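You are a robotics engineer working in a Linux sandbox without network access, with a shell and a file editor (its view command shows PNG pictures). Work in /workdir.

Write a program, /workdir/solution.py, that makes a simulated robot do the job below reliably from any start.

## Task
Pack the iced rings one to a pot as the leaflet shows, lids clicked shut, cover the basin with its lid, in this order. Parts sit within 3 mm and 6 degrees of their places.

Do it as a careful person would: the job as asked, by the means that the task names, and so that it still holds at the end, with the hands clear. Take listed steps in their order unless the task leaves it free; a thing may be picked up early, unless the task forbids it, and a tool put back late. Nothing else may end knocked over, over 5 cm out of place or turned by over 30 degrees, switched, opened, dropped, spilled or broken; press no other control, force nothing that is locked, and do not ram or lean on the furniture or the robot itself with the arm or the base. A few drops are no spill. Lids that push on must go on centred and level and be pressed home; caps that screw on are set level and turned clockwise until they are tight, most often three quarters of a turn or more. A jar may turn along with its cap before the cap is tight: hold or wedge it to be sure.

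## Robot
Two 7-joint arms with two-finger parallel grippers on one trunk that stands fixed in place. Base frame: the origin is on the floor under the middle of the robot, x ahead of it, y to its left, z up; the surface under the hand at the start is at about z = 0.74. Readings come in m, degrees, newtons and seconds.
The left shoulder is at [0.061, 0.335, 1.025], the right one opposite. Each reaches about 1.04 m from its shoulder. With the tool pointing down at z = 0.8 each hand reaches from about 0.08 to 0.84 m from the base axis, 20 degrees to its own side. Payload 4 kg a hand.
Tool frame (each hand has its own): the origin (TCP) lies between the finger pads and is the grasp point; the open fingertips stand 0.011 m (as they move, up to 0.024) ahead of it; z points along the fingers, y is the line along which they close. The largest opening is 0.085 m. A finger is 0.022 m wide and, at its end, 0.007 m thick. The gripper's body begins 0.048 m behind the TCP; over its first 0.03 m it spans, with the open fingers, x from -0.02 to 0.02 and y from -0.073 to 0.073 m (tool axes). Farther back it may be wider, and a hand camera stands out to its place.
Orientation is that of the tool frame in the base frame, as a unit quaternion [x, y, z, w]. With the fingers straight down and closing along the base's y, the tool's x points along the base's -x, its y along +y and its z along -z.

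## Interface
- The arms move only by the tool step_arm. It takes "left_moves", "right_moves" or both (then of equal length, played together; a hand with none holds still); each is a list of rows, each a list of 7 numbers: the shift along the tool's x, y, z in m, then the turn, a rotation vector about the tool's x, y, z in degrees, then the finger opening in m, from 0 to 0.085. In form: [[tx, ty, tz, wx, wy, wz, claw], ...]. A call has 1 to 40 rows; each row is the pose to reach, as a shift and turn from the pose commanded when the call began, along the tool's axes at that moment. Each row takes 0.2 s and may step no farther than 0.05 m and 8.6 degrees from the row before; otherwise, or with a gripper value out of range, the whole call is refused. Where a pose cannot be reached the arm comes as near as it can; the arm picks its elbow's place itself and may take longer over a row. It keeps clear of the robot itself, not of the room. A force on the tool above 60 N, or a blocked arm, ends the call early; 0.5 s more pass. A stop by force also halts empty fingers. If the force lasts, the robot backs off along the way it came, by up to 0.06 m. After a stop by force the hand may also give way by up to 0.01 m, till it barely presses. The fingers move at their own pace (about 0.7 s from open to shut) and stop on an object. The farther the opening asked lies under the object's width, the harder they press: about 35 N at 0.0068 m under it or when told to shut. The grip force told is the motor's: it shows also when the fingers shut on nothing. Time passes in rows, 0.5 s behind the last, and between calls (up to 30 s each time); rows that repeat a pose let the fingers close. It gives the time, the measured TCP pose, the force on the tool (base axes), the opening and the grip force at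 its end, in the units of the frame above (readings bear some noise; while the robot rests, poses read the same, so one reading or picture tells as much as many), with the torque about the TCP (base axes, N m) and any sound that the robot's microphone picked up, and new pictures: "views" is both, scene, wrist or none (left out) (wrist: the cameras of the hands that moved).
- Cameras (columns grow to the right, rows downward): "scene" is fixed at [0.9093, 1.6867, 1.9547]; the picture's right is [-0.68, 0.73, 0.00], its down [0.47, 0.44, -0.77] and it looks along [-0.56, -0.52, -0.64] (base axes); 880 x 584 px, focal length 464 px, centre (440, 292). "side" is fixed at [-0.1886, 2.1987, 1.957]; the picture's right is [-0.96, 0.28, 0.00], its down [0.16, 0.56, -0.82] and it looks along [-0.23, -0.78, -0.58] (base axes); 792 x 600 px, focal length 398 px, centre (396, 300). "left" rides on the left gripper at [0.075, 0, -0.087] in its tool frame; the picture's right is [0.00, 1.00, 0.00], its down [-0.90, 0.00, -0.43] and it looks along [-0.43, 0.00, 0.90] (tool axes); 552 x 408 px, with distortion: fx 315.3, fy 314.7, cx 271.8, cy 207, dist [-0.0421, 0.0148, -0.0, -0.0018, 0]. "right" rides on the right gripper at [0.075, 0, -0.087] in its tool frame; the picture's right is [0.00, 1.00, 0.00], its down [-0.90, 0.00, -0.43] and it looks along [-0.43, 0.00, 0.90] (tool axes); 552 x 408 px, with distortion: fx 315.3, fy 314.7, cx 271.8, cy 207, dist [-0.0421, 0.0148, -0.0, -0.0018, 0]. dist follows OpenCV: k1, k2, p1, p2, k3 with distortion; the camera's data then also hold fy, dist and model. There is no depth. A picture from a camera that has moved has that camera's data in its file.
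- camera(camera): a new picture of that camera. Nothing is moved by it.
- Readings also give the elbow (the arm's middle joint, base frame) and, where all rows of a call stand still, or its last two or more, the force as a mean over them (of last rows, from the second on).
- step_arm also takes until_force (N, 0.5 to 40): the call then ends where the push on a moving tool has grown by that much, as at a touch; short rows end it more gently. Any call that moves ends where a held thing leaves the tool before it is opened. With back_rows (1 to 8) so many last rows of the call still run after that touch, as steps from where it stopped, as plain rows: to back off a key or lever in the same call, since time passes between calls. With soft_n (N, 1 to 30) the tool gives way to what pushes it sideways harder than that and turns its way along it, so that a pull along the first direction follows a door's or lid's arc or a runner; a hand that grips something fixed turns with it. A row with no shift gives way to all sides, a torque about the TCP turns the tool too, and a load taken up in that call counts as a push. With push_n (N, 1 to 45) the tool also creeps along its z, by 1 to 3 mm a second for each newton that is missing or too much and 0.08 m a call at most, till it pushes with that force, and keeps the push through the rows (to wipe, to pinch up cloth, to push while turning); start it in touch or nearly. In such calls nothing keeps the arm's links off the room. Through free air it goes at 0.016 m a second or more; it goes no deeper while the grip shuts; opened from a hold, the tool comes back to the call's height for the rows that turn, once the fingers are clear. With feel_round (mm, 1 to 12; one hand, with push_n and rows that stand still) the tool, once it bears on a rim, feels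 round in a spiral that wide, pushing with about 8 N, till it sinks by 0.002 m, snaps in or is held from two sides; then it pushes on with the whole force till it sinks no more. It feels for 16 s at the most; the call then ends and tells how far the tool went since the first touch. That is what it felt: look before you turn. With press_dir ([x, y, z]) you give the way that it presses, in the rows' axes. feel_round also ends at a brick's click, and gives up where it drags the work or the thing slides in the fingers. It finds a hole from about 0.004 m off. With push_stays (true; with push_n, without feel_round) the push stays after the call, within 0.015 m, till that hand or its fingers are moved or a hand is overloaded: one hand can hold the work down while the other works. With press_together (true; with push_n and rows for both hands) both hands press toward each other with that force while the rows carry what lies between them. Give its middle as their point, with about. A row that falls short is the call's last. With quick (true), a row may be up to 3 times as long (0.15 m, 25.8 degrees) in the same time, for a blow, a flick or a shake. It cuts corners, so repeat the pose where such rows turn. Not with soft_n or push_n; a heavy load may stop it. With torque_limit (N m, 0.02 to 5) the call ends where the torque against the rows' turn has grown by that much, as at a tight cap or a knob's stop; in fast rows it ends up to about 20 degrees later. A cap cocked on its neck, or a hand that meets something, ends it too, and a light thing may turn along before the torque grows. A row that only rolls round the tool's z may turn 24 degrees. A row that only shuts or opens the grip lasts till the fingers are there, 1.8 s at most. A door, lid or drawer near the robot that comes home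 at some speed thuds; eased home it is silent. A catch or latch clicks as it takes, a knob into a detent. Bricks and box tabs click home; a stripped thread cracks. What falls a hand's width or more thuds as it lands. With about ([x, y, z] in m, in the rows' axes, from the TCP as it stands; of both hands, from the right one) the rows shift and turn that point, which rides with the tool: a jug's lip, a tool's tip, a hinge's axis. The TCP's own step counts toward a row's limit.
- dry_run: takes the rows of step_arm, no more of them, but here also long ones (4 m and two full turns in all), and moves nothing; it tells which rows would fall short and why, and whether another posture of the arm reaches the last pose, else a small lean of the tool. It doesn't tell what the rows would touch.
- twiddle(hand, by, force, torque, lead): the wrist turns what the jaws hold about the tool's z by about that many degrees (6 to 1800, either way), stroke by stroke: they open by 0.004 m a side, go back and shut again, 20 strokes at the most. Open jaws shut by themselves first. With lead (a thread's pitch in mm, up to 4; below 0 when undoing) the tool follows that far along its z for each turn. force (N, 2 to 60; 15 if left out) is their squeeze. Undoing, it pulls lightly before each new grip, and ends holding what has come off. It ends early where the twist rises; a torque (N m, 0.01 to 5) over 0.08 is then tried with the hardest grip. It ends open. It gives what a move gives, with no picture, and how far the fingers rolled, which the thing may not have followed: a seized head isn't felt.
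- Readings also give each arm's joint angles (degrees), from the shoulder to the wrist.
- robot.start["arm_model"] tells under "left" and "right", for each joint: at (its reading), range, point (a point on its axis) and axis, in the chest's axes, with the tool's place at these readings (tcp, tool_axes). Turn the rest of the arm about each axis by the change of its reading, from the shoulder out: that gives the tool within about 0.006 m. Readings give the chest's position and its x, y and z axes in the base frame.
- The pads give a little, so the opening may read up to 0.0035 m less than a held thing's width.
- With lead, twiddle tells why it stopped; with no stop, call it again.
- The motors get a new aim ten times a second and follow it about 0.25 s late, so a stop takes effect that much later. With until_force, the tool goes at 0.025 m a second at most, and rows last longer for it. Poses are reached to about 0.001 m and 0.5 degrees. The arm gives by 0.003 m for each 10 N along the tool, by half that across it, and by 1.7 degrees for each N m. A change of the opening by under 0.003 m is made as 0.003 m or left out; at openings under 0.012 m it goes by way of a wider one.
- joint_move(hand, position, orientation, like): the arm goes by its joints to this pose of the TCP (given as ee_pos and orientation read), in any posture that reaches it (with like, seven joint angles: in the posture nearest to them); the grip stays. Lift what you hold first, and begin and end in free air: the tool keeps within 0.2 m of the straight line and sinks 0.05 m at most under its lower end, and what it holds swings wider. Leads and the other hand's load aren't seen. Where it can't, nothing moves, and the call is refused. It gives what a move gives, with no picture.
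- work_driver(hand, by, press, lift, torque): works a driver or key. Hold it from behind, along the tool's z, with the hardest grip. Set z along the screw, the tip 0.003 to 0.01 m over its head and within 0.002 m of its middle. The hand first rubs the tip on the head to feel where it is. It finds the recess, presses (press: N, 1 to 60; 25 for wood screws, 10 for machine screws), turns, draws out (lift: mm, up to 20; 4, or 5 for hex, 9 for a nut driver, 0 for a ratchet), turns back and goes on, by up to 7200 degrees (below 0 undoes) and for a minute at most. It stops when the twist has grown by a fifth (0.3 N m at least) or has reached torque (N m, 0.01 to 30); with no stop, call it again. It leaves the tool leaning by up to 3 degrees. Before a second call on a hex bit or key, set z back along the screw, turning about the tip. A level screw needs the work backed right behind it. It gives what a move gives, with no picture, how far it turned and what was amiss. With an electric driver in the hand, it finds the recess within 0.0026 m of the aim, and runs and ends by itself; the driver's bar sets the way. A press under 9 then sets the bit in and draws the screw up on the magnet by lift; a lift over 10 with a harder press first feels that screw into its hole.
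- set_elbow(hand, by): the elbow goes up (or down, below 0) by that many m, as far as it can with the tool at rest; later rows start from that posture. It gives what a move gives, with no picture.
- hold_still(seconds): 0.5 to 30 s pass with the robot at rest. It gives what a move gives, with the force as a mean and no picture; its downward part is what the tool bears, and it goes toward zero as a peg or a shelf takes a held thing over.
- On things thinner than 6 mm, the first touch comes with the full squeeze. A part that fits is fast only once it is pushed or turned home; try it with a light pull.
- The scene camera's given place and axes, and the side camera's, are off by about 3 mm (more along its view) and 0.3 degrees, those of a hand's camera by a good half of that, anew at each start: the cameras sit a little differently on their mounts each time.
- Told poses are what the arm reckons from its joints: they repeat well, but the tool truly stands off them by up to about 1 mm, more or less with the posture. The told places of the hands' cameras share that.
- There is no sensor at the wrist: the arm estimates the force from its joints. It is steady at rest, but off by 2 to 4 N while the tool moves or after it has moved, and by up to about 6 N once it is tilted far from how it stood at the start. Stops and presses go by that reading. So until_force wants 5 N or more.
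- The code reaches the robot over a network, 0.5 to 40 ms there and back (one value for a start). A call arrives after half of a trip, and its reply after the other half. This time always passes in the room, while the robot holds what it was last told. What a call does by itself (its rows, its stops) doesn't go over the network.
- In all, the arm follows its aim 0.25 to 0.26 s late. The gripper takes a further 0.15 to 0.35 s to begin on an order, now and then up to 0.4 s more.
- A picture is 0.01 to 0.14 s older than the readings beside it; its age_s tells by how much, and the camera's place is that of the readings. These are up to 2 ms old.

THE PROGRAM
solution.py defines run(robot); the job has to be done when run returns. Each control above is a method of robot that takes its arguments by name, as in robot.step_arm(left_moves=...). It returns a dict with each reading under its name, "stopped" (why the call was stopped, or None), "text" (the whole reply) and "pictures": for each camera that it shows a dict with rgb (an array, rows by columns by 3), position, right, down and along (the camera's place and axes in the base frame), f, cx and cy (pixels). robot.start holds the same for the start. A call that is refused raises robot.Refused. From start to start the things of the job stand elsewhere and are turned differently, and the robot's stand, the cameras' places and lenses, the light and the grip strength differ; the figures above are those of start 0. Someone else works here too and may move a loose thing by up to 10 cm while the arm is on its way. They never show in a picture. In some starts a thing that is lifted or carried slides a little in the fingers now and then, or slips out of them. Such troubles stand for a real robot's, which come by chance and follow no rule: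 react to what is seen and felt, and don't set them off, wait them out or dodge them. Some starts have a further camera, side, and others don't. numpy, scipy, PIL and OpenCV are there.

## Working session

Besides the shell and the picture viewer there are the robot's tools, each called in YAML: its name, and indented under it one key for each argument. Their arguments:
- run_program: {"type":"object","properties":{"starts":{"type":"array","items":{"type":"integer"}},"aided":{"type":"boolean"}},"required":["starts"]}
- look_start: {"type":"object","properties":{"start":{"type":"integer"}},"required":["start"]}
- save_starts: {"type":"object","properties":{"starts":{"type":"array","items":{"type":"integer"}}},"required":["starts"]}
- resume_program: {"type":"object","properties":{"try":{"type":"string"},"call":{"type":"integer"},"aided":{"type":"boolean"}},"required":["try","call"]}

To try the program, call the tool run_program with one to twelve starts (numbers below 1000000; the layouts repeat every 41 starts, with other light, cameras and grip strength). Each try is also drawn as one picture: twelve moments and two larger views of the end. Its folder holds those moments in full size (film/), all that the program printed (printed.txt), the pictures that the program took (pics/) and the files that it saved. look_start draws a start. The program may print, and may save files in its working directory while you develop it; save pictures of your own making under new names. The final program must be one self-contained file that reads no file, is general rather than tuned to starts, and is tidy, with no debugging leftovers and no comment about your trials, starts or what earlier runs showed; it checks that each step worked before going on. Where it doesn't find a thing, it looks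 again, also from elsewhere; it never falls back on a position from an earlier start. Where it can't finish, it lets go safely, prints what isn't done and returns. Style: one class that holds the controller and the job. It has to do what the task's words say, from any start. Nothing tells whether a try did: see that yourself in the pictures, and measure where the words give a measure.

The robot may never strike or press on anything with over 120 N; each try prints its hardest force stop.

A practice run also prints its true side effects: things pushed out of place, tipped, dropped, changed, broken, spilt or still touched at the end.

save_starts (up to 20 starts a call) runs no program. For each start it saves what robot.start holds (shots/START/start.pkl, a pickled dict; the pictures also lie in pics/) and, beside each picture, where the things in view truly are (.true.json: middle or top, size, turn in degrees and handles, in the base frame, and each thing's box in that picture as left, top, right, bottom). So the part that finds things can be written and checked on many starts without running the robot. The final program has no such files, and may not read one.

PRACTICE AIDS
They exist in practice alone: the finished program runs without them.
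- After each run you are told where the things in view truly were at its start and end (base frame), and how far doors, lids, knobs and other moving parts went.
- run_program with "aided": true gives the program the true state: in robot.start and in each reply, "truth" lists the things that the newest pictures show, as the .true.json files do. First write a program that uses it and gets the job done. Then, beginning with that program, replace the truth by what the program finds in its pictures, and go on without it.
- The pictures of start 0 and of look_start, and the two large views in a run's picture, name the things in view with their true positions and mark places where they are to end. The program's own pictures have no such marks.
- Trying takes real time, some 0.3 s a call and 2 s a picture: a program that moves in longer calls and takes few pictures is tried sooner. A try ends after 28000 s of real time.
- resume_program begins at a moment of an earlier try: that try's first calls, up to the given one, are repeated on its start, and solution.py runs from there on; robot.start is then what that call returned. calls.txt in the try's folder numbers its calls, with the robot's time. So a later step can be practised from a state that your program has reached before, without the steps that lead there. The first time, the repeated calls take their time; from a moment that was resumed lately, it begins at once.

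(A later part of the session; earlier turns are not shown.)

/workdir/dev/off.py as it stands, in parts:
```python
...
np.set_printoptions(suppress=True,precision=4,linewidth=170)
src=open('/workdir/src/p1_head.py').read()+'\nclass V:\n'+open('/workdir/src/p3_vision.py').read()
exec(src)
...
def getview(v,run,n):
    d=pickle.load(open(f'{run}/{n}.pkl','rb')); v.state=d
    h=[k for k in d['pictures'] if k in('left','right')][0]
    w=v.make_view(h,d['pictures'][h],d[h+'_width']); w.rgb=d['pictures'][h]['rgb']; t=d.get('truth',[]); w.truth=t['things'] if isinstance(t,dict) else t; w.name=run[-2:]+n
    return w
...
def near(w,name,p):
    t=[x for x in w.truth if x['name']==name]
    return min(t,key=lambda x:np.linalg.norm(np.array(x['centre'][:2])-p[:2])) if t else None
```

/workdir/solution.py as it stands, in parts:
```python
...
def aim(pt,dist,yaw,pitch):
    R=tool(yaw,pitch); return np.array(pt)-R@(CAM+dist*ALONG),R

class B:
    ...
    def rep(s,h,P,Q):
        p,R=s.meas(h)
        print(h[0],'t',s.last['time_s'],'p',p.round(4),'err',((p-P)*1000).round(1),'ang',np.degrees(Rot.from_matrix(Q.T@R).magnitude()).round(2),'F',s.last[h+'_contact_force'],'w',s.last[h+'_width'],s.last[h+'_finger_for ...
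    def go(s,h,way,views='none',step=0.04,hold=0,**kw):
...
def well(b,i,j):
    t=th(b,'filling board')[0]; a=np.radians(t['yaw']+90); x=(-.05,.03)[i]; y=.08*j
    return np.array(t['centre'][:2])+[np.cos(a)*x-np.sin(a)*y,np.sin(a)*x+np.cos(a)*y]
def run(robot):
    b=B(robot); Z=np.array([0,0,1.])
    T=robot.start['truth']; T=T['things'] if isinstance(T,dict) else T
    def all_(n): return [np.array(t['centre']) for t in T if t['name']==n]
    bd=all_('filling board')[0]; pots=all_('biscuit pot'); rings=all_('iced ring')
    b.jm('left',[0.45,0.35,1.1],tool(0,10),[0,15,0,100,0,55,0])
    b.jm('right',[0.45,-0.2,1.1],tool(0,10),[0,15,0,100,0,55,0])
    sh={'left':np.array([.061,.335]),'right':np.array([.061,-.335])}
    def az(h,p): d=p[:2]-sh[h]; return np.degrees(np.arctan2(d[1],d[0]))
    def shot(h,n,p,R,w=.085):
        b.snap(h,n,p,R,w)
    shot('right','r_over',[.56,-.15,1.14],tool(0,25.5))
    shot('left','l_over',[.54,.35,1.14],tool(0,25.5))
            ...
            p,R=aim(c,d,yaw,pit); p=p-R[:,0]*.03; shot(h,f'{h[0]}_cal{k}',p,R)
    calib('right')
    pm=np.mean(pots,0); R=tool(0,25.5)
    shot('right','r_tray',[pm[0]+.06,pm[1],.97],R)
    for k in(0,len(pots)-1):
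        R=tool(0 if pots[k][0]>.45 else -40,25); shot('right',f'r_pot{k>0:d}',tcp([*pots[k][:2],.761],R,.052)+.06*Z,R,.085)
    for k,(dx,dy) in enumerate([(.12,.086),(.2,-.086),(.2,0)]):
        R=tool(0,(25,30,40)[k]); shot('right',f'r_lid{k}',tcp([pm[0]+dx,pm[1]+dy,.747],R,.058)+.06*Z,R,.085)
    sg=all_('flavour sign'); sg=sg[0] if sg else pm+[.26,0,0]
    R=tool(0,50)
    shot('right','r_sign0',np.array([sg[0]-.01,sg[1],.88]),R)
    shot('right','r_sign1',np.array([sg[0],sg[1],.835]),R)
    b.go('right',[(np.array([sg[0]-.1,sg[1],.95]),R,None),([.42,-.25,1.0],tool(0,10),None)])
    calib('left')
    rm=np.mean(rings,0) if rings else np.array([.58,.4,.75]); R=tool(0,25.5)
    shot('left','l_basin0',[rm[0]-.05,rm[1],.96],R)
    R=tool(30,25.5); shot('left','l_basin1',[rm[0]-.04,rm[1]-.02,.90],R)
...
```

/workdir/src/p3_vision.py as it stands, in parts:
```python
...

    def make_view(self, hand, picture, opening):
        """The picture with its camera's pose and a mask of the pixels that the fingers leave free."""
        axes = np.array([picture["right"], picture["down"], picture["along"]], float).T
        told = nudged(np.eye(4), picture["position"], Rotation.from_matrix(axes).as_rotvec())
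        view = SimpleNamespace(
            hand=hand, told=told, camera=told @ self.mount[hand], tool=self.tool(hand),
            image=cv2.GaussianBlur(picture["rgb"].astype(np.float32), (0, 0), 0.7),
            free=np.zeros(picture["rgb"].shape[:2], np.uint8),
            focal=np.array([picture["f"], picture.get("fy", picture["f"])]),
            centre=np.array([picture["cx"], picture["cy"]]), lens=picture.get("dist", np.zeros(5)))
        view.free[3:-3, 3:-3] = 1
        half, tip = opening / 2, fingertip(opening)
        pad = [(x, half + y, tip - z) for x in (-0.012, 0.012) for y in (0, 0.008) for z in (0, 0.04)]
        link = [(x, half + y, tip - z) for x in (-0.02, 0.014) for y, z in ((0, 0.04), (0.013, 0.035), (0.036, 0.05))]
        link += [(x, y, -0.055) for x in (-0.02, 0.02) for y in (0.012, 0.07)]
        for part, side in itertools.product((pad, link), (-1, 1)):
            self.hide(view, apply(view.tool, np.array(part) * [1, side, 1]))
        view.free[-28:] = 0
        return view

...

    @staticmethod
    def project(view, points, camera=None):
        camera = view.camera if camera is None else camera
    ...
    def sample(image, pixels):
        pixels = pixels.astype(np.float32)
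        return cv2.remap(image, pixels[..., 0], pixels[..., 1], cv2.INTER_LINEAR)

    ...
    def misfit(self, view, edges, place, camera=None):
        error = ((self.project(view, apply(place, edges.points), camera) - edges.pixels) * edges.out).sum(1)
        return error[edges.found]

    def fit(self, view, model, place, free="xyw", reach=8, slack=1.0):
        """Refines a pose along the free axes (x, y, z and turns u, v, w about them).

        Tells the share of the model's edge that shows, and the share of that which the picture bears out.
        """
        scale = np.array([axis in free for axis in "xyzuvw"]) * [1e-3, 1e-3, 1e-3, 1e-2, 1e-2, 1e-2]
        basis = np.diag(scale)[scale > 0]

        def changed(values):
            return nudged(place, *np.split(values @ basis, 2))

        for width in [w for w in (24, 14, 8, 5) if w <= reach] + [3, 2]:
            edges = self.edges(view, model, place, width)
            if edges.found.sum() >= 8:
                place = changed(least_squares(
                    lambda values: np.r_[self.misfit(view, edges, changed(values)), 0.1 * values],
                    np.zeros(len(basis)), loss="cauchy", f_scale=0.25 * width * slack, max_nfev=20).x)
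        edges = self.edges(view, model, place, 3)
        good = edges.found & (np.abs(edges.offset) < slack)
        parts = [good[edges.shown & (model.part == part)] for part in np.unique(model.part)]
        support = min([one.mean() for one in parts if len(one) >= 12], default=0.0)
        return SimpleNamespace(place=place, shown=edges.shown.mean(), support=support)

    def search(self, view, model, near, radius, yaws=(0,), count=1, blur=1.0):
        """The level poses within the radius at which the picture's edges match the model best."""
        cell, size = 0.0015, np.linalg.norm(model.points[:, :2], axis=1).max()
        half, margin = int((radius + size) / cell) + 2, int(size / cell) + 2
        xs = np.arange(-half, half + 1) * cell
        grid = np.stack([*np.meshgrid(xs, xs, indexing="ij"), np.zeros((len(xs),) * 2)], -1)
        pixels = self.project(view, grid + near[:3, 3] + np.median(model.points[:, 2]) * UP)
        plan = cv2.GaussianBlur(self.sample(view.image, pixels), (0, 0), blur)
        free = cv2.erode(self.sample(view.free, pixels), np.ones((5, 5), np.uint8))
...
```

```bash
cd /workdir && cp src/p1_head.py dev/old_p1.py && cp src/p3_vision.py dev/old_p3.py && sed -i "s#/workdir/src/p1_head.py#/workdir/dev/old_p1.py#; s#/workdir/src/p3_vision.py#/workdir/dev/old_p3.py#" dev/off.py
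cat > src/p1_head.py <<'E'
"""Packs the iced rings into lidded pots on the filling board, sets the sign up and covers the basin.

Everything is located with the two hand cameras, by fitting the things' edges to the pictures.
Poses are 4 x 4 matrices in the base frame; lengths are in metres and angles in degrees.
A hand's pose has its origin at the TCP, x towards the camera and z from the fingers to the wrist.
"""
import itertools
from functools import partial
from types import SimpleNamespace

import cv2
import numpy as np
from numpy.linalg import inv, norm
from scipy.optimize import least_squares
from scipy.spatial.transform import Rotation

UP = np.array([0.0, 0.0, 1.0])


def pose(position=(0, 0, 0), yaw=0.0, pitch=0.0):
    matrix = np.eye(4)
    matrix[:3, :3] = Rotation.from_euler("ZY", [yaw, -pitch], degrees=True).as_matrix()
    matrix[:3, 3] = position
    return matrix


def nudged(matrix, shift, turn=(0, 0, 0)):
    """The pose shifted, and turned about its own origin by a rotation vector, both in outer axes."""
    result = matrix.copy()
    result[:3, 3] += shift
    result[:3, :3] = Rotation.from_rotvec(turn).as_matrix() @ matrix[:3, :3]
    return result


def change(start, goal):
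    """The shift and the turn that nudge one pose to another."""
    return goal[:3, 3] - start[:3, 3], Rotation.from_matrix(goal[:3, :3] @ start[:3, :3].T).as_rotvec()


def apply(matrix, points):
    return np.asarray(points, float) @ matrix[:3, :3].T + matrix[:3, 3]


def yaw_of(matrix):
    return np.degrees(np.arctan2(-matrix[0, 1], matrix[1, 1]))


def apart(a, b):
    """The level distance between two poses."""
    return norm(a[:2, 3] - b[:2, 3])


def loop(half_x, half_y, radius, z, colour, at=(0, 0), foot=(0, 0), spacing=0.003):
    """Edge points round a level rounded rectangle, in which the colour mix is higher than outside.

    foot (outwards, upwards) leads to the lower edge of the wall, which is the outline where the wall shows.
    Each row holds point, outward normal, colour mix and foot point.
    """
    rows = []
    for quarter in range(4):
        a, b = (half_x, half_y) if quarter % 2 == 0 else (half_y, half_x)
        count = int(2 * (b - radius) / spacing)
        part = [(a, (b - radius) * (2 * (i + 0.5) / count - 1), 1, 0) for i in range(count)]
        count = int(np.pi / 2 * radius / spacing)
        for angle in (np.arange(count) + 0.5) / max(count, 1) * np.pi / 2:
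            c, s = np.cos(angle), np.sin(angle)
            part.append((a - radius + radius * c, b - radius + radius * s, c, s))
        turn = pose(yaw=90 * quarter)[:3, :3]
        for x, y, c, s in part:
            point, normal = turn @ [x, y, z] + [*at, 0], turn @ [c, s, 0]
            rows.append([*point, *normal, *colour, *(point + foot[0] * normal + foot[1] * UP)])
    return np.array(rows)


def circle(radius, z, colour, at=(0, 0), foot=(0, 0), spacing=0.003):
    return loop(radius, radius, radius, z, colour, at, foot, spacing)


def sides(rows):
    """A loop's far, left, near and right side."""
    quarter = np.rint(np.arctan2(rows[:, 4], rows[:, 3]) / (np.pi / 2)) % 4
    return [rows[quarter == index] for index in range(4)]


def shape(*parts, contrast, needs, slack=1.0):
    """Edges to fit: the least step that counts, the share of each part to be found, and within how many pixels."""
    rows = np.vstack(parts)
    return SimpleNamespace(points=rows[:, :3], normals=rows[:, 3:6], colours=rows[:, 6:9], feet=rows[:, 9:],
                           part=np.repeat(np.arange(len(parts)), [len(part) for part in parts]),
                           contrast=contrast, needs=needs, slack=slack)


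def block(half_x, half_y, radius, top, wall=None):
    """An upright prism on a rounded rectangle, or the wall of that thickness round it."""
    return SimpleNamespace(half=np.array([half_x, half_y]), radius=radius, top=top, wall=wall)


def outside(solid, points):
    """How far points lie outside a block, sideways; below 0 within it."""
    corner = np.abs(points[..., :2]) - solid.half + solid.radius
    distance = norm(np.maximum(corner, 0), axis=-1) + np.minimum(corner.max(-1), 0) - solid.radius
    return distance if solid.wall is None else np.maximum(-distance, distance - solid.wall)


def fingertip(opening):
    """How far the fingertips stand ahead of the TCP."""
    return 0.011 + 0.055 * (np.sqrt(1 - ((opening / 2 - 0.007) / 0.055) ** 2) - 0.766)


def gripper(opening):
    """The corners of the gripper's convex parts: pad, link and knuckle on either side."""
    half, tip = opening / 2, fingertip(opening)
    parts = [(0.011, [(half + y, z - tip) for y in (0, 0.007) for z in (0, 0.038)]),
             (0.0135, [(half + y, z - tip) for y, z in ((0, 0.04), (0.013, 0.035), (0.032, 0.047), (0.032, 0.056))]),
             (0.02, [(half + 0.002, 0.04 - tip), (half + 0.014, 0.044 - tip), (0.012, 0.06), (0.07, 0.055)])]
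    return [np.array([(x, side * y, z) for x in (-width, width) for y, z in outline])
            for width, outline in parts for side in (-1, 1)]


# The robot and the table.
FLIP = np.diag([1.0, -1.0, -1.0, 1.0])
SHOULDER = {"left": np.array([0.061, 0.335, 1.025]), "right": np.array([0.061, -0.335, 1.025])}
REST = {"left": pose((0.43, 0.42, 1.09), 0, 10), "right": pose((0.44, -0.26, 1.09), 0, 10)}
POSTURE = [0, 15, 0, 100, 0, 55, 0]
WRIST = np.array([0, 0, 0.3095])
REACH = (0.29, 0.725)
CAMERA, SIGHT = np.array([0.075, 0, 0.087]), np.array([-0.43, 0, -0.903])
OPEN = 0.085
TABLE = 0.74
HEADROOM = 0.818

# The leaflet: the wells in the board's frame, with the ring that each is to get, and the sign's slot.
WELLS = [(x, y) for x in (0.03, -0.05) for y in (0.08, 0, -0.08)]
ICING = ["pink", "green", "white", "white", "pink", "green"]
WELL_DEPTH = 0.010
SLOT = (0.078, 0)

# Colour mixes (red, green, blue) that set a thing off from what lies round it.
WOOD, DARK, AMBER, CREAM = (1, -0.3, -0.4), (-0.6, -0.4, 0), (0.45, 0, -1), (0.7, 0.5, -0.2)

BOARD_EDGES = sides(loop(0.092, 0.125, 0, 0, WOOD, spacing=0.005))
SLOT_EDGES = loop(0.0019, 0.0355, 0, 0, DARK, at=SLOT)
WELL_EDGES = [circle(0.0255, 0, DARK, at=well, spacing=0.004) for well in WELLS]
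SIGN_EDGES = sides(loop(0.0015, 0.035, 0, 0, CREAM, spacing=0.001))
ROUND = range(0, 360, 10)

# The kinds of things. height: of the origin over what the thing stands on; floor: height of what it offers
# to stand on, from its origin; yaws: how it may lie; turns: those that leave it the same; flats: the ways
# that the fingers fit it; depth: of the fingertips under the origin; gap, width, squeeze: finger openings.
BOARD = SimpleNamespace(
    name="board", height=0.017, floor=0, yaws=range(-30, 31, 3), solids=[block(0.092, 0.125, 0, 0)])
TRAY = SimpleNamespace(
    name="tray", height=0.010, floor=-0.006, yaws=range(-30, 31, 3),
    model=shape(loop(0.190, 0.139, 0.0106, 0, (0.6, -1, 0), spacing=0.006), contrast=2, needs=0.4),
    solids=[block(0.182, 0.131, 0.004, 0.002, wall=0.008)])
BASIN = SimpleNamespace(
    name="basin", height=0.0564, floor=-0.0534, yaws=range(0, 180, 3),
    model=shape(*sides(loop(0.1382, 0.0867, 0.0213, 0, (0, -0.5, -0.5), spacing=0.005)), contrast=2, needs=0.5),
    solids=[block(0.126, 0.078, 0.02, 0.002, wall=0.03), block(0.119, 0.073, 0.02, -0.010, wall=0.01),
            block(0.113, 0.068, 0.02, -0.024, wall=0.01), block(0.106, 0.064, 0.015, -0.038, wall=0.01)])
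COVER = SimpleNamespace(
    name="basin lid", height=0.0044, yaws=range(0, 180, 3), turns=(0, 180), flats=(0, 60, 120),
    model=shape(*sides(loop(0.1345, 0.0835, 0.0206, 0, (-1, 0, 1), spacing=0.005)), contrast=4, needs=0.5),
    solids=[block(0.1345, 0.0835, 0.02, 0.008), block(0.11, 0.06, 0.02, 0.024), block(0.013, 0.013, 0.013, 0.043)],
    pitches=(12, 4, 20, 28), depth=-0.027, gap=0.045, width=0.023, squeeze=0.017)
SIGN = SimpleNamespace(
    name="sign", height=0.060, yaws=range(-30, 31, 3), turns=(0,), flats=(0,),
    model=shape(*SIGN_EDGES, contrast=3, needs=0.6), solids=[block(0.002, 0.035, 0, 0)],
    pitches=(52, 47, 57, 62), depth=0.030, gap=OPEN, width=0.070, squeeze=0.0665)
POT = SimpleNamespace(
    name="pot", height=0.025, yaws=(0,), turns=ROUND, flats=(0,),
    model=shape(circle(0.026, 0, AMBER, foot=(-0.0035, -0.025)), contrast=4, needs=0.55),
    solids=[block(0.0263, 0.0263, 0.0263, 0)],
    pitches=(30, 36, 24, 42, 18, 48, 12), depth=0.008, gap=0.066, width=0.0515, squeeze=0.048)
LID = SimpleNamespace(
    name="lid", height=0.016, yaws=(0,), turns=ROUND, flats=(0,),
    model=shape(circle(0.0258, 0, (0.33, 0.33, 0.33), foot=(0.001, -0.012)), contrast=1, needs=0.5, slack=2),
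    solids=[block(0.0295, 0.0295, 0.0295, 0)],
    pitches=(36, 30, 42, 24, 48), depth=0.012, gap=0.070, width=0.0592, squeeze=0.054)
RING = SimpleNamespace(
    name="ring", height=0.008, yaws=(0,), turns=ROUND, flats=(0,),
    model=shape(circle(0.018, 0, (1, 0.3, -0.7), spacing=0.002), contrast=4, needs=0.55, slack=2),
    solids=[block(0.0185, 0.0185, 0.0185, 0.007)],
    pitches=(24, 30, 18, 36, 12, 42), depth=0.004, gap=0.047, width=0.0365, squeeze=0.0335)

# How things look over the board.
RING_IN_POT = shape(circle(0.018, 0, (0.2, 0, 0.8), spacing=0.002), contrast=4, needs=0.5, slack=2.5)
LID_ON_POT = shape(circle(0.0268, 0, (-0.7, 0, 1)), contrast=1, needs=0.4, slack=2)
SIGN_IN_HAND = shape(*SIGN_EDGES[1:], sides(loop(0.0015, 0.035, 0, -0.06, (-1, 0, 1), spacing=0.002))[2],
                     contrast=3, needs=0.5)


E
cat > src/p2_control.py <<'E'
class Packer:
    """The controller and the job."""

    def __init__(self, robot):
        self.robot = robot
        self.state = robot.start
        self.aim = {hand: self.tool(hand) for hand in SHOULDER}
        self.opening = dict.fromkeys(SHOULDER, OPEN)
        self.mount = dict.fromkeys(SHOULDER, np.eye(4))
        self.busy = None
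        self.load = None
        self.things = []
        self.board = self.tray = self.basin = self.cover = None
        self.rightmost = SHOULDER["right"][1]
        self.setbacks = 0
        self.chance = np.random.default_rng(0)

    # ------------------------------------------------------------------ moving

    def tool(self, hand):
        turn = Rotation.from_quat(self.state[hand + "_orientation"]).as_rotvec()
        return nudged(np.eye(4), self.state[hand + "_ee_pos"], turn) @ FLIP

    @staticmethod
    def within_reach(hand, tool):
        """The pose, shifted level as far as the wrist needs it."""
        arm = apply(tool, WRIST) - SHOULDER[hand]
        length = np.sqrt(max(np.clip(norm(arm), *REACH) ** 2 - arm[2] ** 2, 0))
        return nudged(tool, [*(arm[:2] * (length / norm(arm[:2]) - 1)), 0])

    def move(self, hand, *way, opening=None, look=False, stride=0.04, settle=3, **options):
        """Leads the hand through the poses, easing in and out of each; returns the view at the end if asked."""
        self.opening[hand] = self.opening[hand] if opening is None else opening
        poses, start = [], self.aim[hand]
        for goal in way:
            shift, turn = change(start, goal)
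            count = int(np.ceil(np.pi / 2 * max(norm(shift) / stride, np.degrees(norm(turn)) / 8) - 0.01))
            shares = (1 - np.cos(np.pi * np.arange(1, count + 1) / max(count, 1))) / 2
            poses += [self.within_reach(hand, nudged(start, share * shift, share * turn)) for share in shares]
            start = goal
        poses += [poses[-1] if poses else self.aim[hand]] * settle
        while poses:
            rows, poses = poses[:40], poses[40:]
            self.play(hand, rows, views="wrist" if look and not poses else "none", **options)
            if self.state["stopped"]:
                break
        if look:
            picture = self.state["pictures"].get(hand) or self.robot.camera(camera=hand)["pictures"][hand]
            return self.make_view(hand, picture)
        return None

    def play(self, hand, poses, **options):
        """Sends one call of rows, keeps track of the commanded pose and checks that all went as asked."""
        axes = (self.aim[hand] @ FLIP)[:3, :3]
        steps = [change(self.aim[hand], goal) for goal in poses]
        rows = [[*map(float, shift @ axes), *map(float, np.degrees(turn @ axes)), float(self.opening[hand])]
                for shift, turn in steps]
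        self.state = self.robot.step_arm(**{hand + "_moves": rows}, **options)
        shift, turn = change(poses[-1], self.tool(hand))
        trust = 1 if self.state["stopped"] or norm(shift) > 0.002 else 0.4
        self.aim[hand] = nudged(poses[-1], trust * shift, trust * turn)
        if self.load and self.state[hand + "_finger_force"] < 1.5:
            self.load = None
            raise RuntimeError("the load has left the fingers")
        if "out of reach" in self.state["text"]:
            raise RuntimeError(f"the {hand} hand fell short")
        if self.state["stopped"] and "as much as was asked" not in self.state["stopped"]:
            raise RuntimeError(f"the {hand} hand was stopped")

    def lower(self, hand, goal, look=False, force=7, stride=0.006):
        """Moves level to the goal and then down to it, but stops at a touch."""
        above = nudged(goal, (self.aim[hand][2, 3] - goal[2, 3]) * UP)
        return self.move(hand, above, goal, look=look, stride=stride, until_force=force)

    def short_of(self, hand, goal):
        return self.tool(hand)[2, 3] - goal[2, 3]

    def rise(self, hand, by, **options):
        return self.move(hand, nudged(self.aim[hand], by * UP), stride=0.02, **options)

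    def travel(self, hand, goal, **options):
        """Takes the hand up and over everything, to the goal or, if that is low, to the place above it."""
        if self.busy not in (None, hand):
            self.park()
        self.busy = hand
        hang = 0.03
        if self.load:
            tool = self.aim[hand]
            hang = tool[2, 3] - (tool @ self.load.held)[2, 3] + self.load.thing.kind.height
        way = [nudged(end, max(0, HEADROOM + hang - end[2, 3]) * UP) for end in (self.aim[hand], goal)]
        return self.move(hand, *way, settle=4, **options)

    def park(self):
        if self.busy:
            self.travel(self.busy, REST[self.busy])
            self.busy = None

    def unfold(self, hand):
        """Brings the arm, from free air, to its rest pose in the posture that it works in."""
        goal = REST[hand] @ FLIP
        self.state = self.robot.joint_move(hand=hand, position=goal[:3, 3].tolist(), like=POSTURE,
                                           orientation=Rotation.from_matrix(goal[:3, :3]).as_quat().tolist())
        self.aim[hand] = self.tool(hand)

    @staticmethod
    def bearing(hand, point):
        return np.degrees(np.arctan2(*(point - SHOULDER[hand])[1::-1]))

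    def overlook(self, hand, point, distance, yaw=0.0, pitch=25.5):
        """A view of the point, with the point clear above the fingers in the picture."""
        turn = pose(yaw=yaw, pitch=pitch)
        camera = CAMERA + distance * SIGHT + [0.1 * distance, 0, 0]
        return self.travel(hand, nudged(turn, point - apply(turn, camera)), opening=OPEN, look=True)

    # ------------------------------------------------------------------ planning grips

    @staticmethod
    def grip(kind, pitch, flat):
        """The hand's pose in the frame of the thing that it holds."""
        tip, turn = fingertip(kind.width), pose(yaw=flat, pitch=pitch)
        middle = apply(turn, [-0.011 * min(1, pitch / 40), 0, -tip])
        lowest = apply(turn, [-0.011, 0, -tip])
        return nudged(turn, [-middle[0], -middle[1], -lowest[2] - kind.depth])

    def clearance(self, tools, opening, ignore):
        """For each pose, the least distance between the gripper and the known things."""
        points = [a + share * (b - a) for part in gripper(opening) for a, b in itertools.combinations(part, 2)
                  if a[0] == b[0] or a[1] == b[1] for share in (0, 0.33, 0.67, 1)]
        points += [(0.04 * np.cos(a), 0.04 * np.sin(a), z) for a in np.radians(ROUND[::2]) for z in (0.075, 0.1)]
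        points = np.unique(np.round(points, 5), axis=0)
        points = np.array([apply(tool, points) for tool in tools])
        least = np.full(len(tools), 0.02)
        for thing in self.things:
            if thing is ignore or apart(thing.place, tools[0]) > 0.14 + norm(thing.kind.solids[0].half):
                continue
            local = apply(inv(thing.place), points)
            for solid in thing.kind.solids:
                aside, above = outside(solid, local), local[..., 2] - solid.top
                gap = np.hypot(np.maximum(aside, 0), np.maximum(above, 0)) + np.minimum(np.maximum(aside, above), 0)
                least = np.minimum(least, gap.min(1))
        return least

    def best_turn(self, hand, thing, place, grip):
        """The cost and the pose of the easiest way to hold a thing at that place."""
        options = []
        for turn in thing.kind.turns:
            turned = place @ pose(yaw=turn)
            tool = turned @ grip
            wrist = apply(tool, WRIST)
            twist = (yaw_of(tool) - self.bearing(hand, place[:3, 3]) + 180) % 360 - 180
            if (REACH[0] + 0.01 < norm(wrist - SHOULDER[hand]) < REACH[1] - 0.012 and abs(twist) < 85
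                    and wrist[1] > self.rightmost):
                options.append((twist, turned, tool))
        if not options:
            return np.inf, None
        twists, places, tools = zip(*options)
        tightness = np.maximum(0.007 - self.clearance(tools, thing.kind.gap, thing), 0)
        costs = (np.array(twists) / 40) ** 2 + (tightness / 0.002) ** 2
        costs += self.setbacks * self.chance.random(len(costs))
        return costs.min(), places[costs.argmin()]

    def plan(self, things, goal, usual_hand):
        """Chooses the thing, the hand and the grip with which one of the things gets to the goal most easily."""
        kind, best, least = things[0].kind, None, np.inf
        for hand, (rank, pitch), flat in itertools.product(
                sorted(SHOULDER, key=lambda hand: hand != usual_hand), enumerate(kind.pitches), kind.flats):
            grip, cost = self.grip(kind, pitch, flat), 0.3 * rank + 8 * (hand != usual_hand)
            if cost < least:
                cost += self.best_turn(hand, things[0], goal, grip)[0]
            for thing in things:
                if cost < least:
                    more, place = self.best_turn(hand, thing, thing.place, grip)
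                    if cost + more < least:
                        best, least = SimpleNamespace(thing=thing, hand=hand, grip=grip, place=place), cost + more
        if best is None:
            raise RuntimeError(f"no hand reaches both the {kind.name} and its place")
        return best

E
python3 - <<'E'
s=open('/workdir/src/p3_vision.py').read()
a=s.index("    def make_view"); b=s.index("    @staticmethod\n    def project")
s=s[:a]+'''    def make_view(self, hand, picture):
        """The picture with its camera's pose and a mask of the pixels that the fingers leave free."""
        axes = np.array([picture["right"], picture["down"], picture["along"]], float).T
        told = nudged(np.eye(4), picture["position"], Rotation.from_matrix(axes).as_rotvec())
        view = SimpleNamespace(
            hand=hand, told=told, camera=told @ self.mount[hand], tool=self.tool(hand),
            image=cv2.GaussianBlur(picture["rgb"].astype(np.float32), (0, 0), 0.7),
            free=np.zeros(picture["rgb"].shape[:2], np.uint8),
            focal=np.array([picture["f"], picture.get("fy", picture["f"])]),
            centre=np.array([picture["cx"], picture["cy"]]), lens=picture.get("dist", np.zeros(5)))
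        view.free[3:-28, 3:-3] = 1
        return self.hiding(view, [apply(view.tool, part) for part in gripper(self.state[hand + "_width"])])

    def hiding(self, view, bodies, margin=5):
        """The view without the pixels of these convex bodies."""
        free = view.free.copy()
        for points in bodies:
            hull = cv2.convexHull(self.project(view, points).clip(-3000, 3000).astype(np.int32))
            cv2.fillConvexPoly(free, hull, 0)
            cv2.polylines(free, [hull], True, 0, 2 * margin)
        return SimpleNamespace(**{**vars(view), "free": free})

    @staticmethod
    def body(kind, place):
        solid = kind.solids[0]
        outline = loop(*solid.half, solid.radius, solid.top, UP, foot=(0, -solid.top - kind.height), spacing=0.004)
        return apply(place, np.vstack([outline[:, :3], outline[:, 9:]]))

'''+s[b:]
s=s.replace("np.linalg.norm","norm")
a=s.index("    def fit("); b=s.index("    def search(")
s=s[:a]+'''    def fit(self, view, model, place, free="xyw", reach=8):
        """Refines a pose along the free axes (x, y, z and turns u, v, w about them).

        Tells the share of the model's edge that shows, and the share of that which the picture bears out.
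        """
        scale = np.array([axis in free for axis in "xyzuvw"]) * [1e-3, 1e-3, 1e-3, 1e-2, 1e-2, 1e-2]
        basis = np.diag(scale)[scale > 0]

        def changed(values):
            return nudged(place, *np.split(values @ basis, 2))

        for width in [w for w in (24, 14, 8, 5) if w <= reach] + [3, 2]:
            edges = self.edges(view, model, place, width)
            if edges.found.sum() >= 8:
                place = changed(least_squares(
                    lambda values: np.r_[self.misfit(view, edges, changed(values)), 0.1 * values],
                    np.zeros(len(basis)), loss="cauchy", f_scale=0.25 * width * model.slack, max_nfev=20).x)
        edges = self.edges(view, model, place, 3)
        borne_out = edges.found & (np.abs(edges.offset) < model.slack)
        parts = [model.part == part for part in np.unique(model.part)]
        support = min([borne_out[part & edges.shown].mean() for part in parts
                       if edges.shown[part].sum() >= min(12, part.sum())], default=0.0)
        return SimpleNamespace(place=place, shown=edges.shown.mean(), support=support,
                               good=support >= model.needs and edges.shown.mean() > 0.25)

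'''+s[b:]
open('/workdir/src/p3_vision.py','w').write(s+"\n")
E
cat > src/p4_find.py <<'E'
    # ------------------------------------------------------------------ finding things

    def add(self, kind, place, **traits):
        self.things.append(SimpleNamespace(**{"kind": kind, "place": place, "well": None, "icing": None, **traits}))
        return self.things[-1]

    def forget(self, things):
        self.things = [thing for thing in self.things if not any(thing is gone for gone in things)]

    def loose(self, kind):
        return [thing for thing in self.things if thing.kind is kind and thing.well is None]

    def packed(self, kind, well):
        return next((thing for thing in self.things if thing.kind is kind and thing.well == well), None)

    def standing(self, kind, place):
        """The level pose that a thing of this kind has when it stands there."""
        floor = TABLE
        for base in (self.tray, self.basin, self.board):
            if base and base.kind is not kind:
                local, solid = apply(inv(base.place), place[:3, 3]), base.kind.solids[0]
                if (np.abs(local[:2]) < solid.half).all():
                    floor = base.place[2, 3] + base.kind.floor
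        return pose([*place[:2, 3], floor + kind.height], yaw_of(place))

    def model_of(self, kind):
        if kind is not BOARD:
            return kind.model
        parts = BOARD_EDGES + ([] if self.packed(SIGN, SLOT) else [SLOT_EDGES])
        wells = [edges for well, edges in zip(WELLS, WELL_EDGES) if not self.packed(POT, well)]
        return shape(*parts, *([np.vstack(wells)] if wells else []), contrast=2.5, needs=0.45)

    def spot(self, view, kind, near, radius):
        """The pose of a large thing within the radius, if the view shows it."""
        model = self.model_of(kind)
        for guess in self.search(view, model, near, radius, kind.yaws, count=3, blur=1.5):
            seen = self.fit(view, model, guess, reach=14)
            if seen.good:
                return seen.place
        return None

    def find(self, kind, hand, near, radius=0.3):
        """Looks for a large thing from above, and again from other places till it shows."""
        other = next(other for other in SHOULDER if other != hand)
        for eye, x, y in ((hand, 0, 0), (hand, 0, 0.14), (hand, -0.12, 0), (other, 0, 0), (hand, 0.1, -0.06)):
            view = self.overlook(eye, np.array([near[0] + x, near[1] + y, TABLE]), 0.5)
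            place = self.spot(view, kind, pose([*near[:2], TABLE + kind.height]), radius)
            if place is not None:
                return place
        raise RuntimeError(f"the {kind.name} is not to be seen")

    def shift(self, thing, place):
        """Notes a thing's new pose, and takes what is packed on the board along."""
        motion = place @ inv(thing.place)
        for one in self.things:
            if one is thing or (thing is self.board and one.well is not None):
                one.place = motion @ one.place

    def unobstructed(self, view, target=None):
        """The view without the load and the things packed on the board, but for the target."""
        bodies = [self.body(thing.kind, thing.place) for thing in self.things
                  if thing.well is not None and thing is not target and thing.kind is not RING]
        if self.load:
            bodies.append(self.body(self.load.thing.kind, view.tool @ self.load.held))
        return self.hiding(view, bodies, margin=3)

    def still_there(self, view, thing):
        """Whether the view shows a large thing about where it was; notes its pose if so."""
        seen = self.fit(self.unobstructed(view), self.model_of(thing.kind), thing.place)
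        if seen.good and apart(seen.place, thing.place) < 0.006:
            self.shift(thing, seen.place)
            return True
        return False

    def find_again(self, thing, hand):
        self.shift(thing, self.find(thing.kind, hand, thing.place[:3, 3], radius=0.15))

    def calibrate(self, hand):
        """Finds how the hand's camera sits on its mount, from three views of the board."""
        model, outward = self.model_of(BOARD), 1 if hand == "left" else -1
        views, sightings = [], []
        for turn, pitch, distance in ((0, 28, 0.33), (-20, 45, 0.24), (38, 45, 0.26)):
            middle = self.board.place[:3, 3]
            view = self.overlook(hand, middle, distance, self.bearing(hand, middle) + outward * turn, pitch)
            place = self.spot(view, BOARD, self.board.place, 0.13)
            if place is None:
                self.find_again(self.board, hand)
                raise RuntimeError("the board is not where it was")
            self.shift(self.board, place)
            views.append(view)
            sightings.append(inv(view.camera) @ self.fit(view, model, place, "xyzuvw", reach=14).place)

        def unknowns(values):
            return (nudged(np.eye(4), values[:3] * 1e-3, values[3:6] * 1e-3),
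                    nudged(place, [*values[6:8] * 1e-3, 0], values[8] * 1e-3 * UP))

        def errors(values):
            mount, board = unknowns(values)
            changes = [change(board, view.told @ mount @ seen) for view, seen in zip(views, sightings)]
            return np.r_[values[:6] / [1.7, 1.7, 3, 5, 5, 5], (np.array(changes) / [[0.0007], [0.001]]).ravel()]

        result = least_squares(errors, np.zeros(9))
        if np.abs(result.fun).max() > 6:
            raise RuntimeError("the views of the board disagree")
        self.mount[hand], board = unknowns(result.x)
        self.shift(self.board, board)

    def icing(self, view, place):
        """A ring's colour, from the pixels that are not overexposed."""
        points = np.vstack([circle(radius, 0.004, UP, spacing=0.002) for radius in np.arange(0.007, 0.0165, 0.001)])
        pixels = self.sample(view.image, self.project(view, apply(place, points[:, :3]))[None])[0]
        peak = pixels.max(1)
        red, green, blue = np.log(pixels[peak <= max(245, np.percentile(peak, 15))] + 1).T
        magenta = np.median(red + blue - 2 * green)
        if np.median(red - blue) > 0.7:
            return "plain"
        return "pink" if magenta > 0.12 else "green" if magenta < -0.1 else "white"

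    def notice(self, view, kind, near, radius):
        """Brings the list of loose pots, lids or rings up to date with what the view shows within the radius."""
        known = [thing for thing in self.loose(kind) if apart(thing.place, near) < radius]
        guesses = [thing.place for thing in known]
        guesses += self.search(view, kind.model, self.standing(kind, near), radius, count=10)
        size, found = kind.solids[0].radius, []
        for index, guess in enumerate(guesses):
            others = [thing for thing in self.things if thing.well is not None or thing.kind is POT is not kind]
            if any(apart(guess, thing.place) < 1.5 * size for thing in found + others):
                continue
            seen = self.fit(view, kind.model, self.standing(kind, guess), "xy")
            if seen.good and seen.shown > 0.6:
                thing = next((one for one in self.loose(kind) if apart(one.place, seen.place) < size), None)
                found.append(thing or self.add(kind, seen.place))
                found[-1].place = seen.place
                if kind is RING and seen.shown > 0.95:
                    found[-1].icing = self.icing(view, seen.place)
            elif index < len(known) and seen.shown > 0.9 and seen.support < 0.6 * kind.model.needs:
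                self.forget([known[index]])
        return found

    def gather(self, kind, icing=None):
        """The loose things of a kind; looks where they are kept, and then round about, if none is known."""
        home, hand, offset = (self.basin, "left", 0) if kind is RING else (self.tray, "right", 0.05 - 0.15 * (kind is POT))
        spots = [(0, 0), (0.1, 0), (-0.1, 0), (0, 0.12), (0, -0.12)]
        for index, (x, y) in enumerate(spots + [(0, 0)]):
            things = [thing for thing in self.loose(kind) if thing.icing == icing]
            if things:
                return things
            if index == len(spots):
                break
            if index == 0 and self.setbacks:
                self.find_again(home, hand)
            near = nudged(home.place @ pose((offset, 0, 0)), (x, y, 0))
            view = self.overlook(hand, self.standing(kind, near)[:3, 3], 0.27)
            self.notice(view, kind, near, 0.17)
        raise RuntimeError(f"no {icing or 'loose'} {kind.name} is to be seen")

E
cat > src/p5_job.py <<'E'
    # ------------------------------------------------------------------ taking and setting down

    def take(self, plan, free):
        """From above the thing: looks at it closely, grips it and checks the grip."""
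        hand, thing, kind = plan.hand, plan.thing, plan.thing.kind
        turn = inv(thing.place) @ nudged(plan.place, thing.place[:3, 3] - plan.place[:3, 3])
        hover = nudged(thing.place @ turn @ plan.grip, (kind.solids[-1].top + kind.depth + 0.012) * UP)
        view = self.lower(hand, hover, look=True)
        seen = self.fit(view, kind.model, thing.place, free)
        if self.short_of(hand, hover) > 0.003 or not seen.good or apart(seen.place, thing.place) > 0.006:
            raise RuntimeError(f"the {kind.name} is not where it was")
        place = seen.place @ turn
        self.lower(hand, place @ plan.grip)
        if self.short_of(hand, place @ plan.grip) > 0.002:
            raise RuntimeError(f"something is in the way at the {kind.name}")
        self.move(hand, opening=kind.squeeze)
        if self.state[hand + "_finger_force"] < 2 or abs(self.state[hand + "_width"] - kind.width) > 0.004:
            raise RuntimeError(f"the {kind.name} is not properly in the fingers")
        held = inv(self.tool(hand)) @ place
        held[1, 3] = 0
        self.forget([thing])
        self.load = SimpleNamespace(thing=thing, hand=hand, held=held, source=self.tool(hand))

    def fetch(self, kind, goal, hand, icing=None):
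        """Picks up a pot, a lid or a ring of that icing, in a grip that suits the goal."""
        for _ in range(4):
            plan = self.plan(self.gather(kind, icing), goal, hand)
            before = [thing.place for thing in self.loose(kind)]
            view = self.travel(plan.hand, plan.place @ plan.grip, opening=kind.gap, look=True)
            found = self.notice(view, kind, plan.place, 0.1)
            if not any(thing is plan.thing for thing in found):
                self.forget(self.loose(kind))
                raise RuntimeError(f"the {kind.name} is not where it was")
            if all(min(apart(thing.place, old) for old in before) < 0.004 for thing in found):
                break
        self.take(plan, "xy")

    def holding_at(self, goal):
        """The hand's pose that has the load at the goal."""
        load = self.load
        _, place = self.best_turn(load.hand, load.thing, goal, inv(load.held))
        if place is None:
            raise RuntimeError(f"the place of the {load.thing.kind.name} is out of reach")
        return place @ inv(load.held)

    def well_pose(self, well, height):
        """The pose at that height over a well's floor, in the middle of the well or of its pot."""
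        pot = self.packed(POT, well)
        place = self.board.place @ pose((*well, height - WELL_DEPTH))
        return nudged(place, [*(pot.place - place)[:2, 3], 0]) if pot else place

    def see_pot(self, view, well):
        pot = self.packed(POT, well)
        seen = self.fit(self.unobstructed(view, pot), POT.model, pot.place, "xy", reach=5)
        if seen.good and apart(seen.place, pot.place) < 0.004:
            pot.place = seen.place

    def line_up(self, well, height, lift, model):
        """Brings the load to hover over a well; returns the hand's pose that has it at that height in the well."""
        load, hand = self.load, self.load.hand
        for _ in range(4):
            tool = self.holding_at(self.well_pose(well, height))
            view = self.travel(hand, nudged(tool, pose(yaw=yaw_of(tool))[:3, 0] * -0.07), look=True)
            if not self.still_there(view, self.board):
                self.find_again(self.board, hand)
                continue
            if self.packed(POT, well):
                self.see_pot(view, well)
            goal = self.well_pose(well, height)
            hover = nudged(tool, goal[:3, 3] - (tool @ load.held)[:3, 3] + lift * UP)
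            self.travel(hand, hover)
            view = self.lower(hand, hover, look=True)
            seen = self.fit(view, model, view.tool @ load.held, "xy", reach=14)
            if seen.good:
                load.held = inv(view.tool) @ seen.place
            if self.short_of(hand, hover) < 0.003 and self.still_there(view, self.board):
                return nudged(tool, goal[:3, 3] - (tool @ load.held)[:3, 3])
        raise RuntimeError(f"the {load.thing.kind.name} cannot be lined up with its place")

    def release(self):
        """Opens the fingers, takes them up and returns the view from there."""
        load, self.load = self.load, None
        self.move(load.hand, self.tool(load.hand), opening=load.thing.kind.gap)
        return self.rise(load.hand, 0.045, look=True)

    def recover(self):
        """Sets the load back where it came from, and takes the hand up."""
        if self.load:
            hand, source = self.load.hand, self.load.source
            self.travel(hand, source)
            self.lower(hand, source)
            self.release()
        elif self.busy:
            self.move(self.busy, self.tool(self.busy), opening=min(OPEN, self.state[self.busy + "_width"] + 0.01))
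        if self.busy:
            self.travel(self.busy, self.aim[self.busy])

    # ------------------------------------------------------------------ the job

    def get_ready(self):
        self.things = []
        self.board = self.tray = self.basin = self.cover = None
        for hand in SHOULDER:
            self.unfold(hand)
        self.board = self.add(BOARD, self.find(BOARD, "right", (0.64, -0.12), radius=0.35))

    def survey(self):
        self.forget([self.tray, self.basin, self.cover])
        board = self.board.place
        self.basin = self.add(BASIN, self.find(BASIN, "left", apply(board, (-0.1, 0.33, 0))))
        self.cover = self.add(COVER, self.find(COVER, "left", apply(board, (-0.16, 0.05, 0))))
        self.tray = self.add(TRAY, self.find(TRAY, "right", apply(board, (-0.1, -0.26, 0))))
        self.rightmost = min(self.rightmost, self.tray.place[1, 3] - 0.15)

    def set_pot(self, well):
        self.fetch(POT, self.well_pose(well, POT.height), "right")
        hand = self.load.hand
        for _ in range(3):
            tool = self.line_up(well, POT.height, WELL_DEPTH + 0.008, POT.model)
            self.lower(hand, nudged(tool, -0.001 * UP), stride=0.003)
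            if self.short_of(hand, tool) < 0.004:
                break
        else:
            raise RuntimeError("the pot does not go into its well")
        view = self.release()
        seen = self.fit(view, POT.model, self.well_pose(well, POT.height), "xy")
        if not seen.good or apart(seen.place, self.well_pose(well, 0)) > 0.003:
            raise RuntimeError("the pot does not sit in its well")
        self.add(POT, seen.place, well=well)

    def set_ring(self, well, icing):
        over_rim = POT.height + RING.depth + 0.002
        self.fetch(RING, self.well_pose(well, over_rim), "left", icing)
        hand = self.load.hand
        tool = self.line_up(well, over_rim, 0.008, RING_IN_POT)
        self.lower(hand, tool, stride=0.003)
        view = self.release()
        self.see_pot(view, well)
        goal = self.well_pose(well, RING.height + 0.004)
        seen = self.fit(view, RING_IN_POT, goal, "xy", reach=14)
        if not seen.good:
            raise RuntimeError("the ring is not in its pot")
        self.add(RING, seen.place, well=well, icing=icing)

    def press_home(self, hand):
        """Presses straight down, and tells whether something clicked."""
        for force in (25, 33):
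            down = (self.aim[hand] @ FLIP)[:3, :3].T @ -UP
            self.move(hand, settle=12, push_n=force, press_dir=down.tolist())
            if "snap" in self.state["text"]:
                return True
        return False

    def set_lid(self, well):
        on_pot = POT.height + 0.011
        self.fetch(LID, self.well_pose(well, on_pot), "right")
        hand = self.load.hand
        for _ in range(3):
            tool = self.line_up(well, on_pot, 0.012, LID_ON_POT)
            self.lower(hand, nudged(tool, -0.004 * UP), stride=0.003)
            if self.short_of(hand, tool) < 0.003 and self.press_home(hand):
                break
        else:
            raise RuntimeError("the lid does not click shut")
        self.move(hand, self.tool(hand))
        self.release()
        self.add(LID, self.well_pose(well, on_pot), well=well)

    def set_sign(self):
        goal = self.board.place @ pose((*SLOT, SIGN.height - WELL_DEPTH))
        stand = self.standing(SIGN, self.tray.place @ pose((0.164, 0, 0)))
        view = self.overlook("right", stand[:3, 3], 0.2, yaw_of(stand), 45)
        place = self.spot(view, SIGN, stand, 0.03)
        if place is None:
            raise RuntimeError("the sign is not to be seen")
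        self.forget(self.loose(SIGN))
        plan = self.plan([self.add(SIGN, place)], goal, "right")
        hand = plan.hand
        self.travel(hand, plan.place @ plan.grip, opening=SIGN.gap)
        self.take(plan, "xyw")
        load = self.load
        self.rise(hand, 0.025)
        for attempt in range(6):
            goal = self.board.place @ pose((*SLOT, SIGN.height - WELL_DEPTH))
            if attempt == 0:
                view = self.travel(hand, nudged(self.holding_at(goal), (-0.06, 0, 0)), look=True)
                if not self.still_there(view, self.board):
                    self.find_again(self.board, hand)
                goal = self.board.place @ pose((*SLOT, SIGN.height - WELL_DEPTH))
                self.travel(hand, self.holding_at(goal))
            view = self.lower(hand, goal @ pose((0.005, 0, WELL_DEPTH + 0.004)) @ inv(load.held), look=True)
            seen = self.fit(view, SIGN_IN_HAND, view.tool @ load.held, "xyzvw")
            if seen.good:
                load.held = inv(view.tool) @ seen.place
            slot = self.fit(self.unobstructed(view), shape(SLOT_EDGES, contrast=3, needs=0.6), self.board.place)
            if slot.good:
                self.shift(self.board, slot.place)
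            goal = self.board.place @ pose((*SLOT, SIGN.height - WELL_DEPTH))
            tool = goal @ inv(load.held)
            self.move(hand, nudged(tool, (WELL_DEPTH + 0.003) * UP), look=True)
            self.lower(hand, nudged(tool, -0.004 * UP), stride=0.002, force=6, look=True)
            if self.short_of(hand, tool) < 0.004:
                break
            self.rise(hand, 0.005)
        else:
            raise RuntimeError("the sign does not go into its slot")
        self.release()
        self.add(SIGN, goal, well=SLOT)

    def set_cover(self):
        self.find_again(self.basin, "left")
        self.find_again(self.cover, "left")
        plan = self.plan([self.cover], self.basin.place, "left")
        hand = plan.hand
        view = self.travel(hand, nudged(plan.place @ plan.grip, 0.12 * UP), opening=COVER.gap, look=True)
        if not self.still_there(view, self.cover):
            raise RuntimeError("the basin lid is not where it was")
        self.take(plan, "xyw")
        load = self.load
        tool = self.holding_at(self.basin.place)
        view = self.travel(hand, nudged(tool, pose(yaw=yaw_of(tool))[:3, 0] * -0.1 + 0.06 * UP), look=True)
        view = self.travel(hand, nudged(tool, 0.02 * UP), look=True)
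        self.lower(hand, nudged(tool, -0.015 * UP), stride=0.003, look=True)
        self.release()
        self.overlook(hand, self.basin.place[:3, 3], 0.35)

    def persist(self, name, step):
        """Carries a step out, and after a setback tries it again."""
        for self.setbacks in range(5):
            try:
                if self.setbacks:
                    self.recover()
                step()
                return True
            except (RuntimeError, self.robot.Refused) as setback:
                print(f"{name}: {setback}")
        return False

    def work(self):
        steps = [("find the board", self.get_ready)]
        steps += [(f"check the {hand} camera", partial(self.calibrate, hand)) for hand in ("right", "left")]
        steps += [("find the tray and the basin", self.survey)]
        steps += [(f"set pot {n}", partial(self.set_pot, well)) for n, well in enumerate(WELLS, 1)]
        steps += [(f"fill pot {n}", partial(self.set_ring, *ring)) for n, ring in enumerate(zip(WELLS, ICING), 1)]
        steps += [(f"shut pot {n}", partial(self.set_lid, well)) for n, well in enumerate(WELLS, 1)]
        steps += [("set the sign up", self.set_sign), ("cover the basin", self.set_cover)]
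        while steps and self.persist(*steps[0]):
            steps.pop(0)
        self.persist("clear the hands", lambda: (self.recover(), self.park()))
        print("Not done: " + ", ".join(name for name, _ in steps) + "." if steps else "The job is done.")


def run(robot):
    Packer(robot).work()
E
cat > dev/wrap.py <<'E'


# ---- development wrapper
import pickle, sys, time, traceback
_Plain = Packer
def _truth(s):
    t = s.get("truth") or []
    return t["things"] if isinstance(t, dict) else t
class Packer(_Plain):
    def __init__(s, robot):
        s.logf = open("log.txt", "w"); s.nv = 0; s.cur = ""; s.t0 = time.time()
        super().__init__(robot)
    def log(s, *a): print(*a, file=s.logf, flush=True)
    def who(s):
        f = sys._getframe(2); n = []
        while f and f.f_code.co_name not in ("persist", "work"):
            if f.f_code.co_name not in ("move", "play", "make_view", "fit"): n.append(f.f_code.co_name)
            f = f.f_back
        return ">".join(n[::-1])
    def persist(s, name, step):
        s.cur = name; s.log("=====", name, round(time.time() - s.t0))
        def wrapped():
            try: step()
            except Exception as e:
                s.log("!!!!", repr(e))
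                if not isinstance(e, RuntimeError): s.log(traceback.format_exc())
                raise
        return super().persist(name, wrapped)
    def play(s, hand, poses, **o):
        s.calls = getattr(s, "calls", 0) + 1
        try: super().play(hand, poses, **o)
        finally:
            d = s.state; T = s.tool(hand); sh, tu = change(poses[-1], T)
            extra = [l for l in d["text"].split("\n") if not l.startswith(("left_", "right_", "chest", "time_s", "pictures")) and "joints allow" not in l]
            s.log(f"{d['time_s']:6.1f} {hand[0]} {s.who()} n{len(poses)} p", T[:3, 3].round(4), f"y{yaw_of(T):.0f} pi{np.degrees(np.arcsin(T[2,0])):.0f} e", (sh * 1e3).round(1), f"{np.degrees(norm(tu)):.1f} F", d[hand + "_contact_force"], "w", d[hand + "_width"], d[hand + "_finger_force"], "q", np.round(d[hand + "_joint angles"]).astype(int), "ey", round(d[hand + "_elbow"][1], 2), str(extra)[:200] if extra else "")
    def make_view(s, hand, picture):
        v = super().make_view(hand, picture); s.nv += 1; v.n = s.nv; v.truth = _truth(s.state)
        keep = {k: x for k, x in s.state.items() if k != "pictures"}
        pic = dict(picture); pic["rgb"] = cv2.imencode(".png", picture["rgb"], [cv2.IMWRITE_PNG_COMPRESSION, 1])[1]
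        pickle.dump(dict(state=keep, hand=hand, picture=pic, mount=s.mount, step=s.cur, who=s.who(),
                         load=s.load and (s.load.thing.kind.name, s.load.held),
                         things=[(t.kind.name, t.place, t.well, t.icing) for t in s.things]), open(f"v{s.nv:03d}.pkl", "wb"))
        s.log(f"   view {s.nv}")
        return v
    def fit(s, view, model, place, free="xyw", reach=8):
        r = super().fit(view, model, place, free, reach)
        names = {id(v): k for k, v in globals().items()}; names.update({id(v.model): k for k, v in globals().items() if hasattr(v, "model")})
        nm = names.get(id(model), "BOARD"); who = s.who().split(">")[-1]
        tn = {"POT": "biscuit pot", "RIN": "iced ring", "LID": "pot lid", "SIG": "flavour sign", "BOA": "filling board", "COV": "wide blue lid"}.get(nm[:3])
        c = [t for t in getattr(view, "truth", []) if t["name"] == tn]; err = ""
        if c:
            t = min(c, key=lambda t: norm(np.array(t["centre"][:2]) - r.place[:2, 3]))
            err = f"err {((r.place[:2, 3] - t['centre'][:2]) * 1e3).round(1)} top {t['foot_top_z'][1]} tilt {t['tilt']}"
        if who != "notice" or r.good or r.support > .4:
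            s.log(f"     fit {nm} {who} {'ok' if r.good else 'NO'} sup {r.support:.2f} sh {r.shown:.2f}", r.place[:3, 3].round(4), f"y{yaw_of(r.place):.1f} d", ((r.place - place)[:3, 3] * 1e3).round(1), err)
        return r
    def plan(s, things, goal, usual):
        t = time.time(); p = super().plan(things, goal, usual); T = p.place @ p.grip
        s.log(f"   plan {p.hand} {p.thing.kind.name}", p.place[:2, 3].round(3), f"yaw {yaw_of(T):.0f} pitch {np.degrees(np.arcsin(T[2,0])):.0f} clear {s.clearance([T], p.thing.kind.gap, p.thing)[0]*1e3:.1f} t {time.time()-t:.1f}")
        return p
np.set_printoptions(suppress=True, linewidth=200)
E
cat > build.sh <<'E'
#!/bin/bash
cd /workdir; cat src/p1_head.py src/p2_control.py src/p3_vision.py src/p4_find.py src/p5_job.py > dev/clean.py
if [ "$1" = clean ]; then cp dev/clean.py solution.py; else cat dev/clean.py dev/wrap.py $1 > solution.py; fi
python3 -c "exec(open('/workdir/solution.py').read())" && wc -l solution.py
E
chmod +x build.sh; ./build.sh; python3 -m pyflakes dev/clean.py 2>&1 | head
```

```text
974 solution.py
python3.13: No module named pyflakes
```

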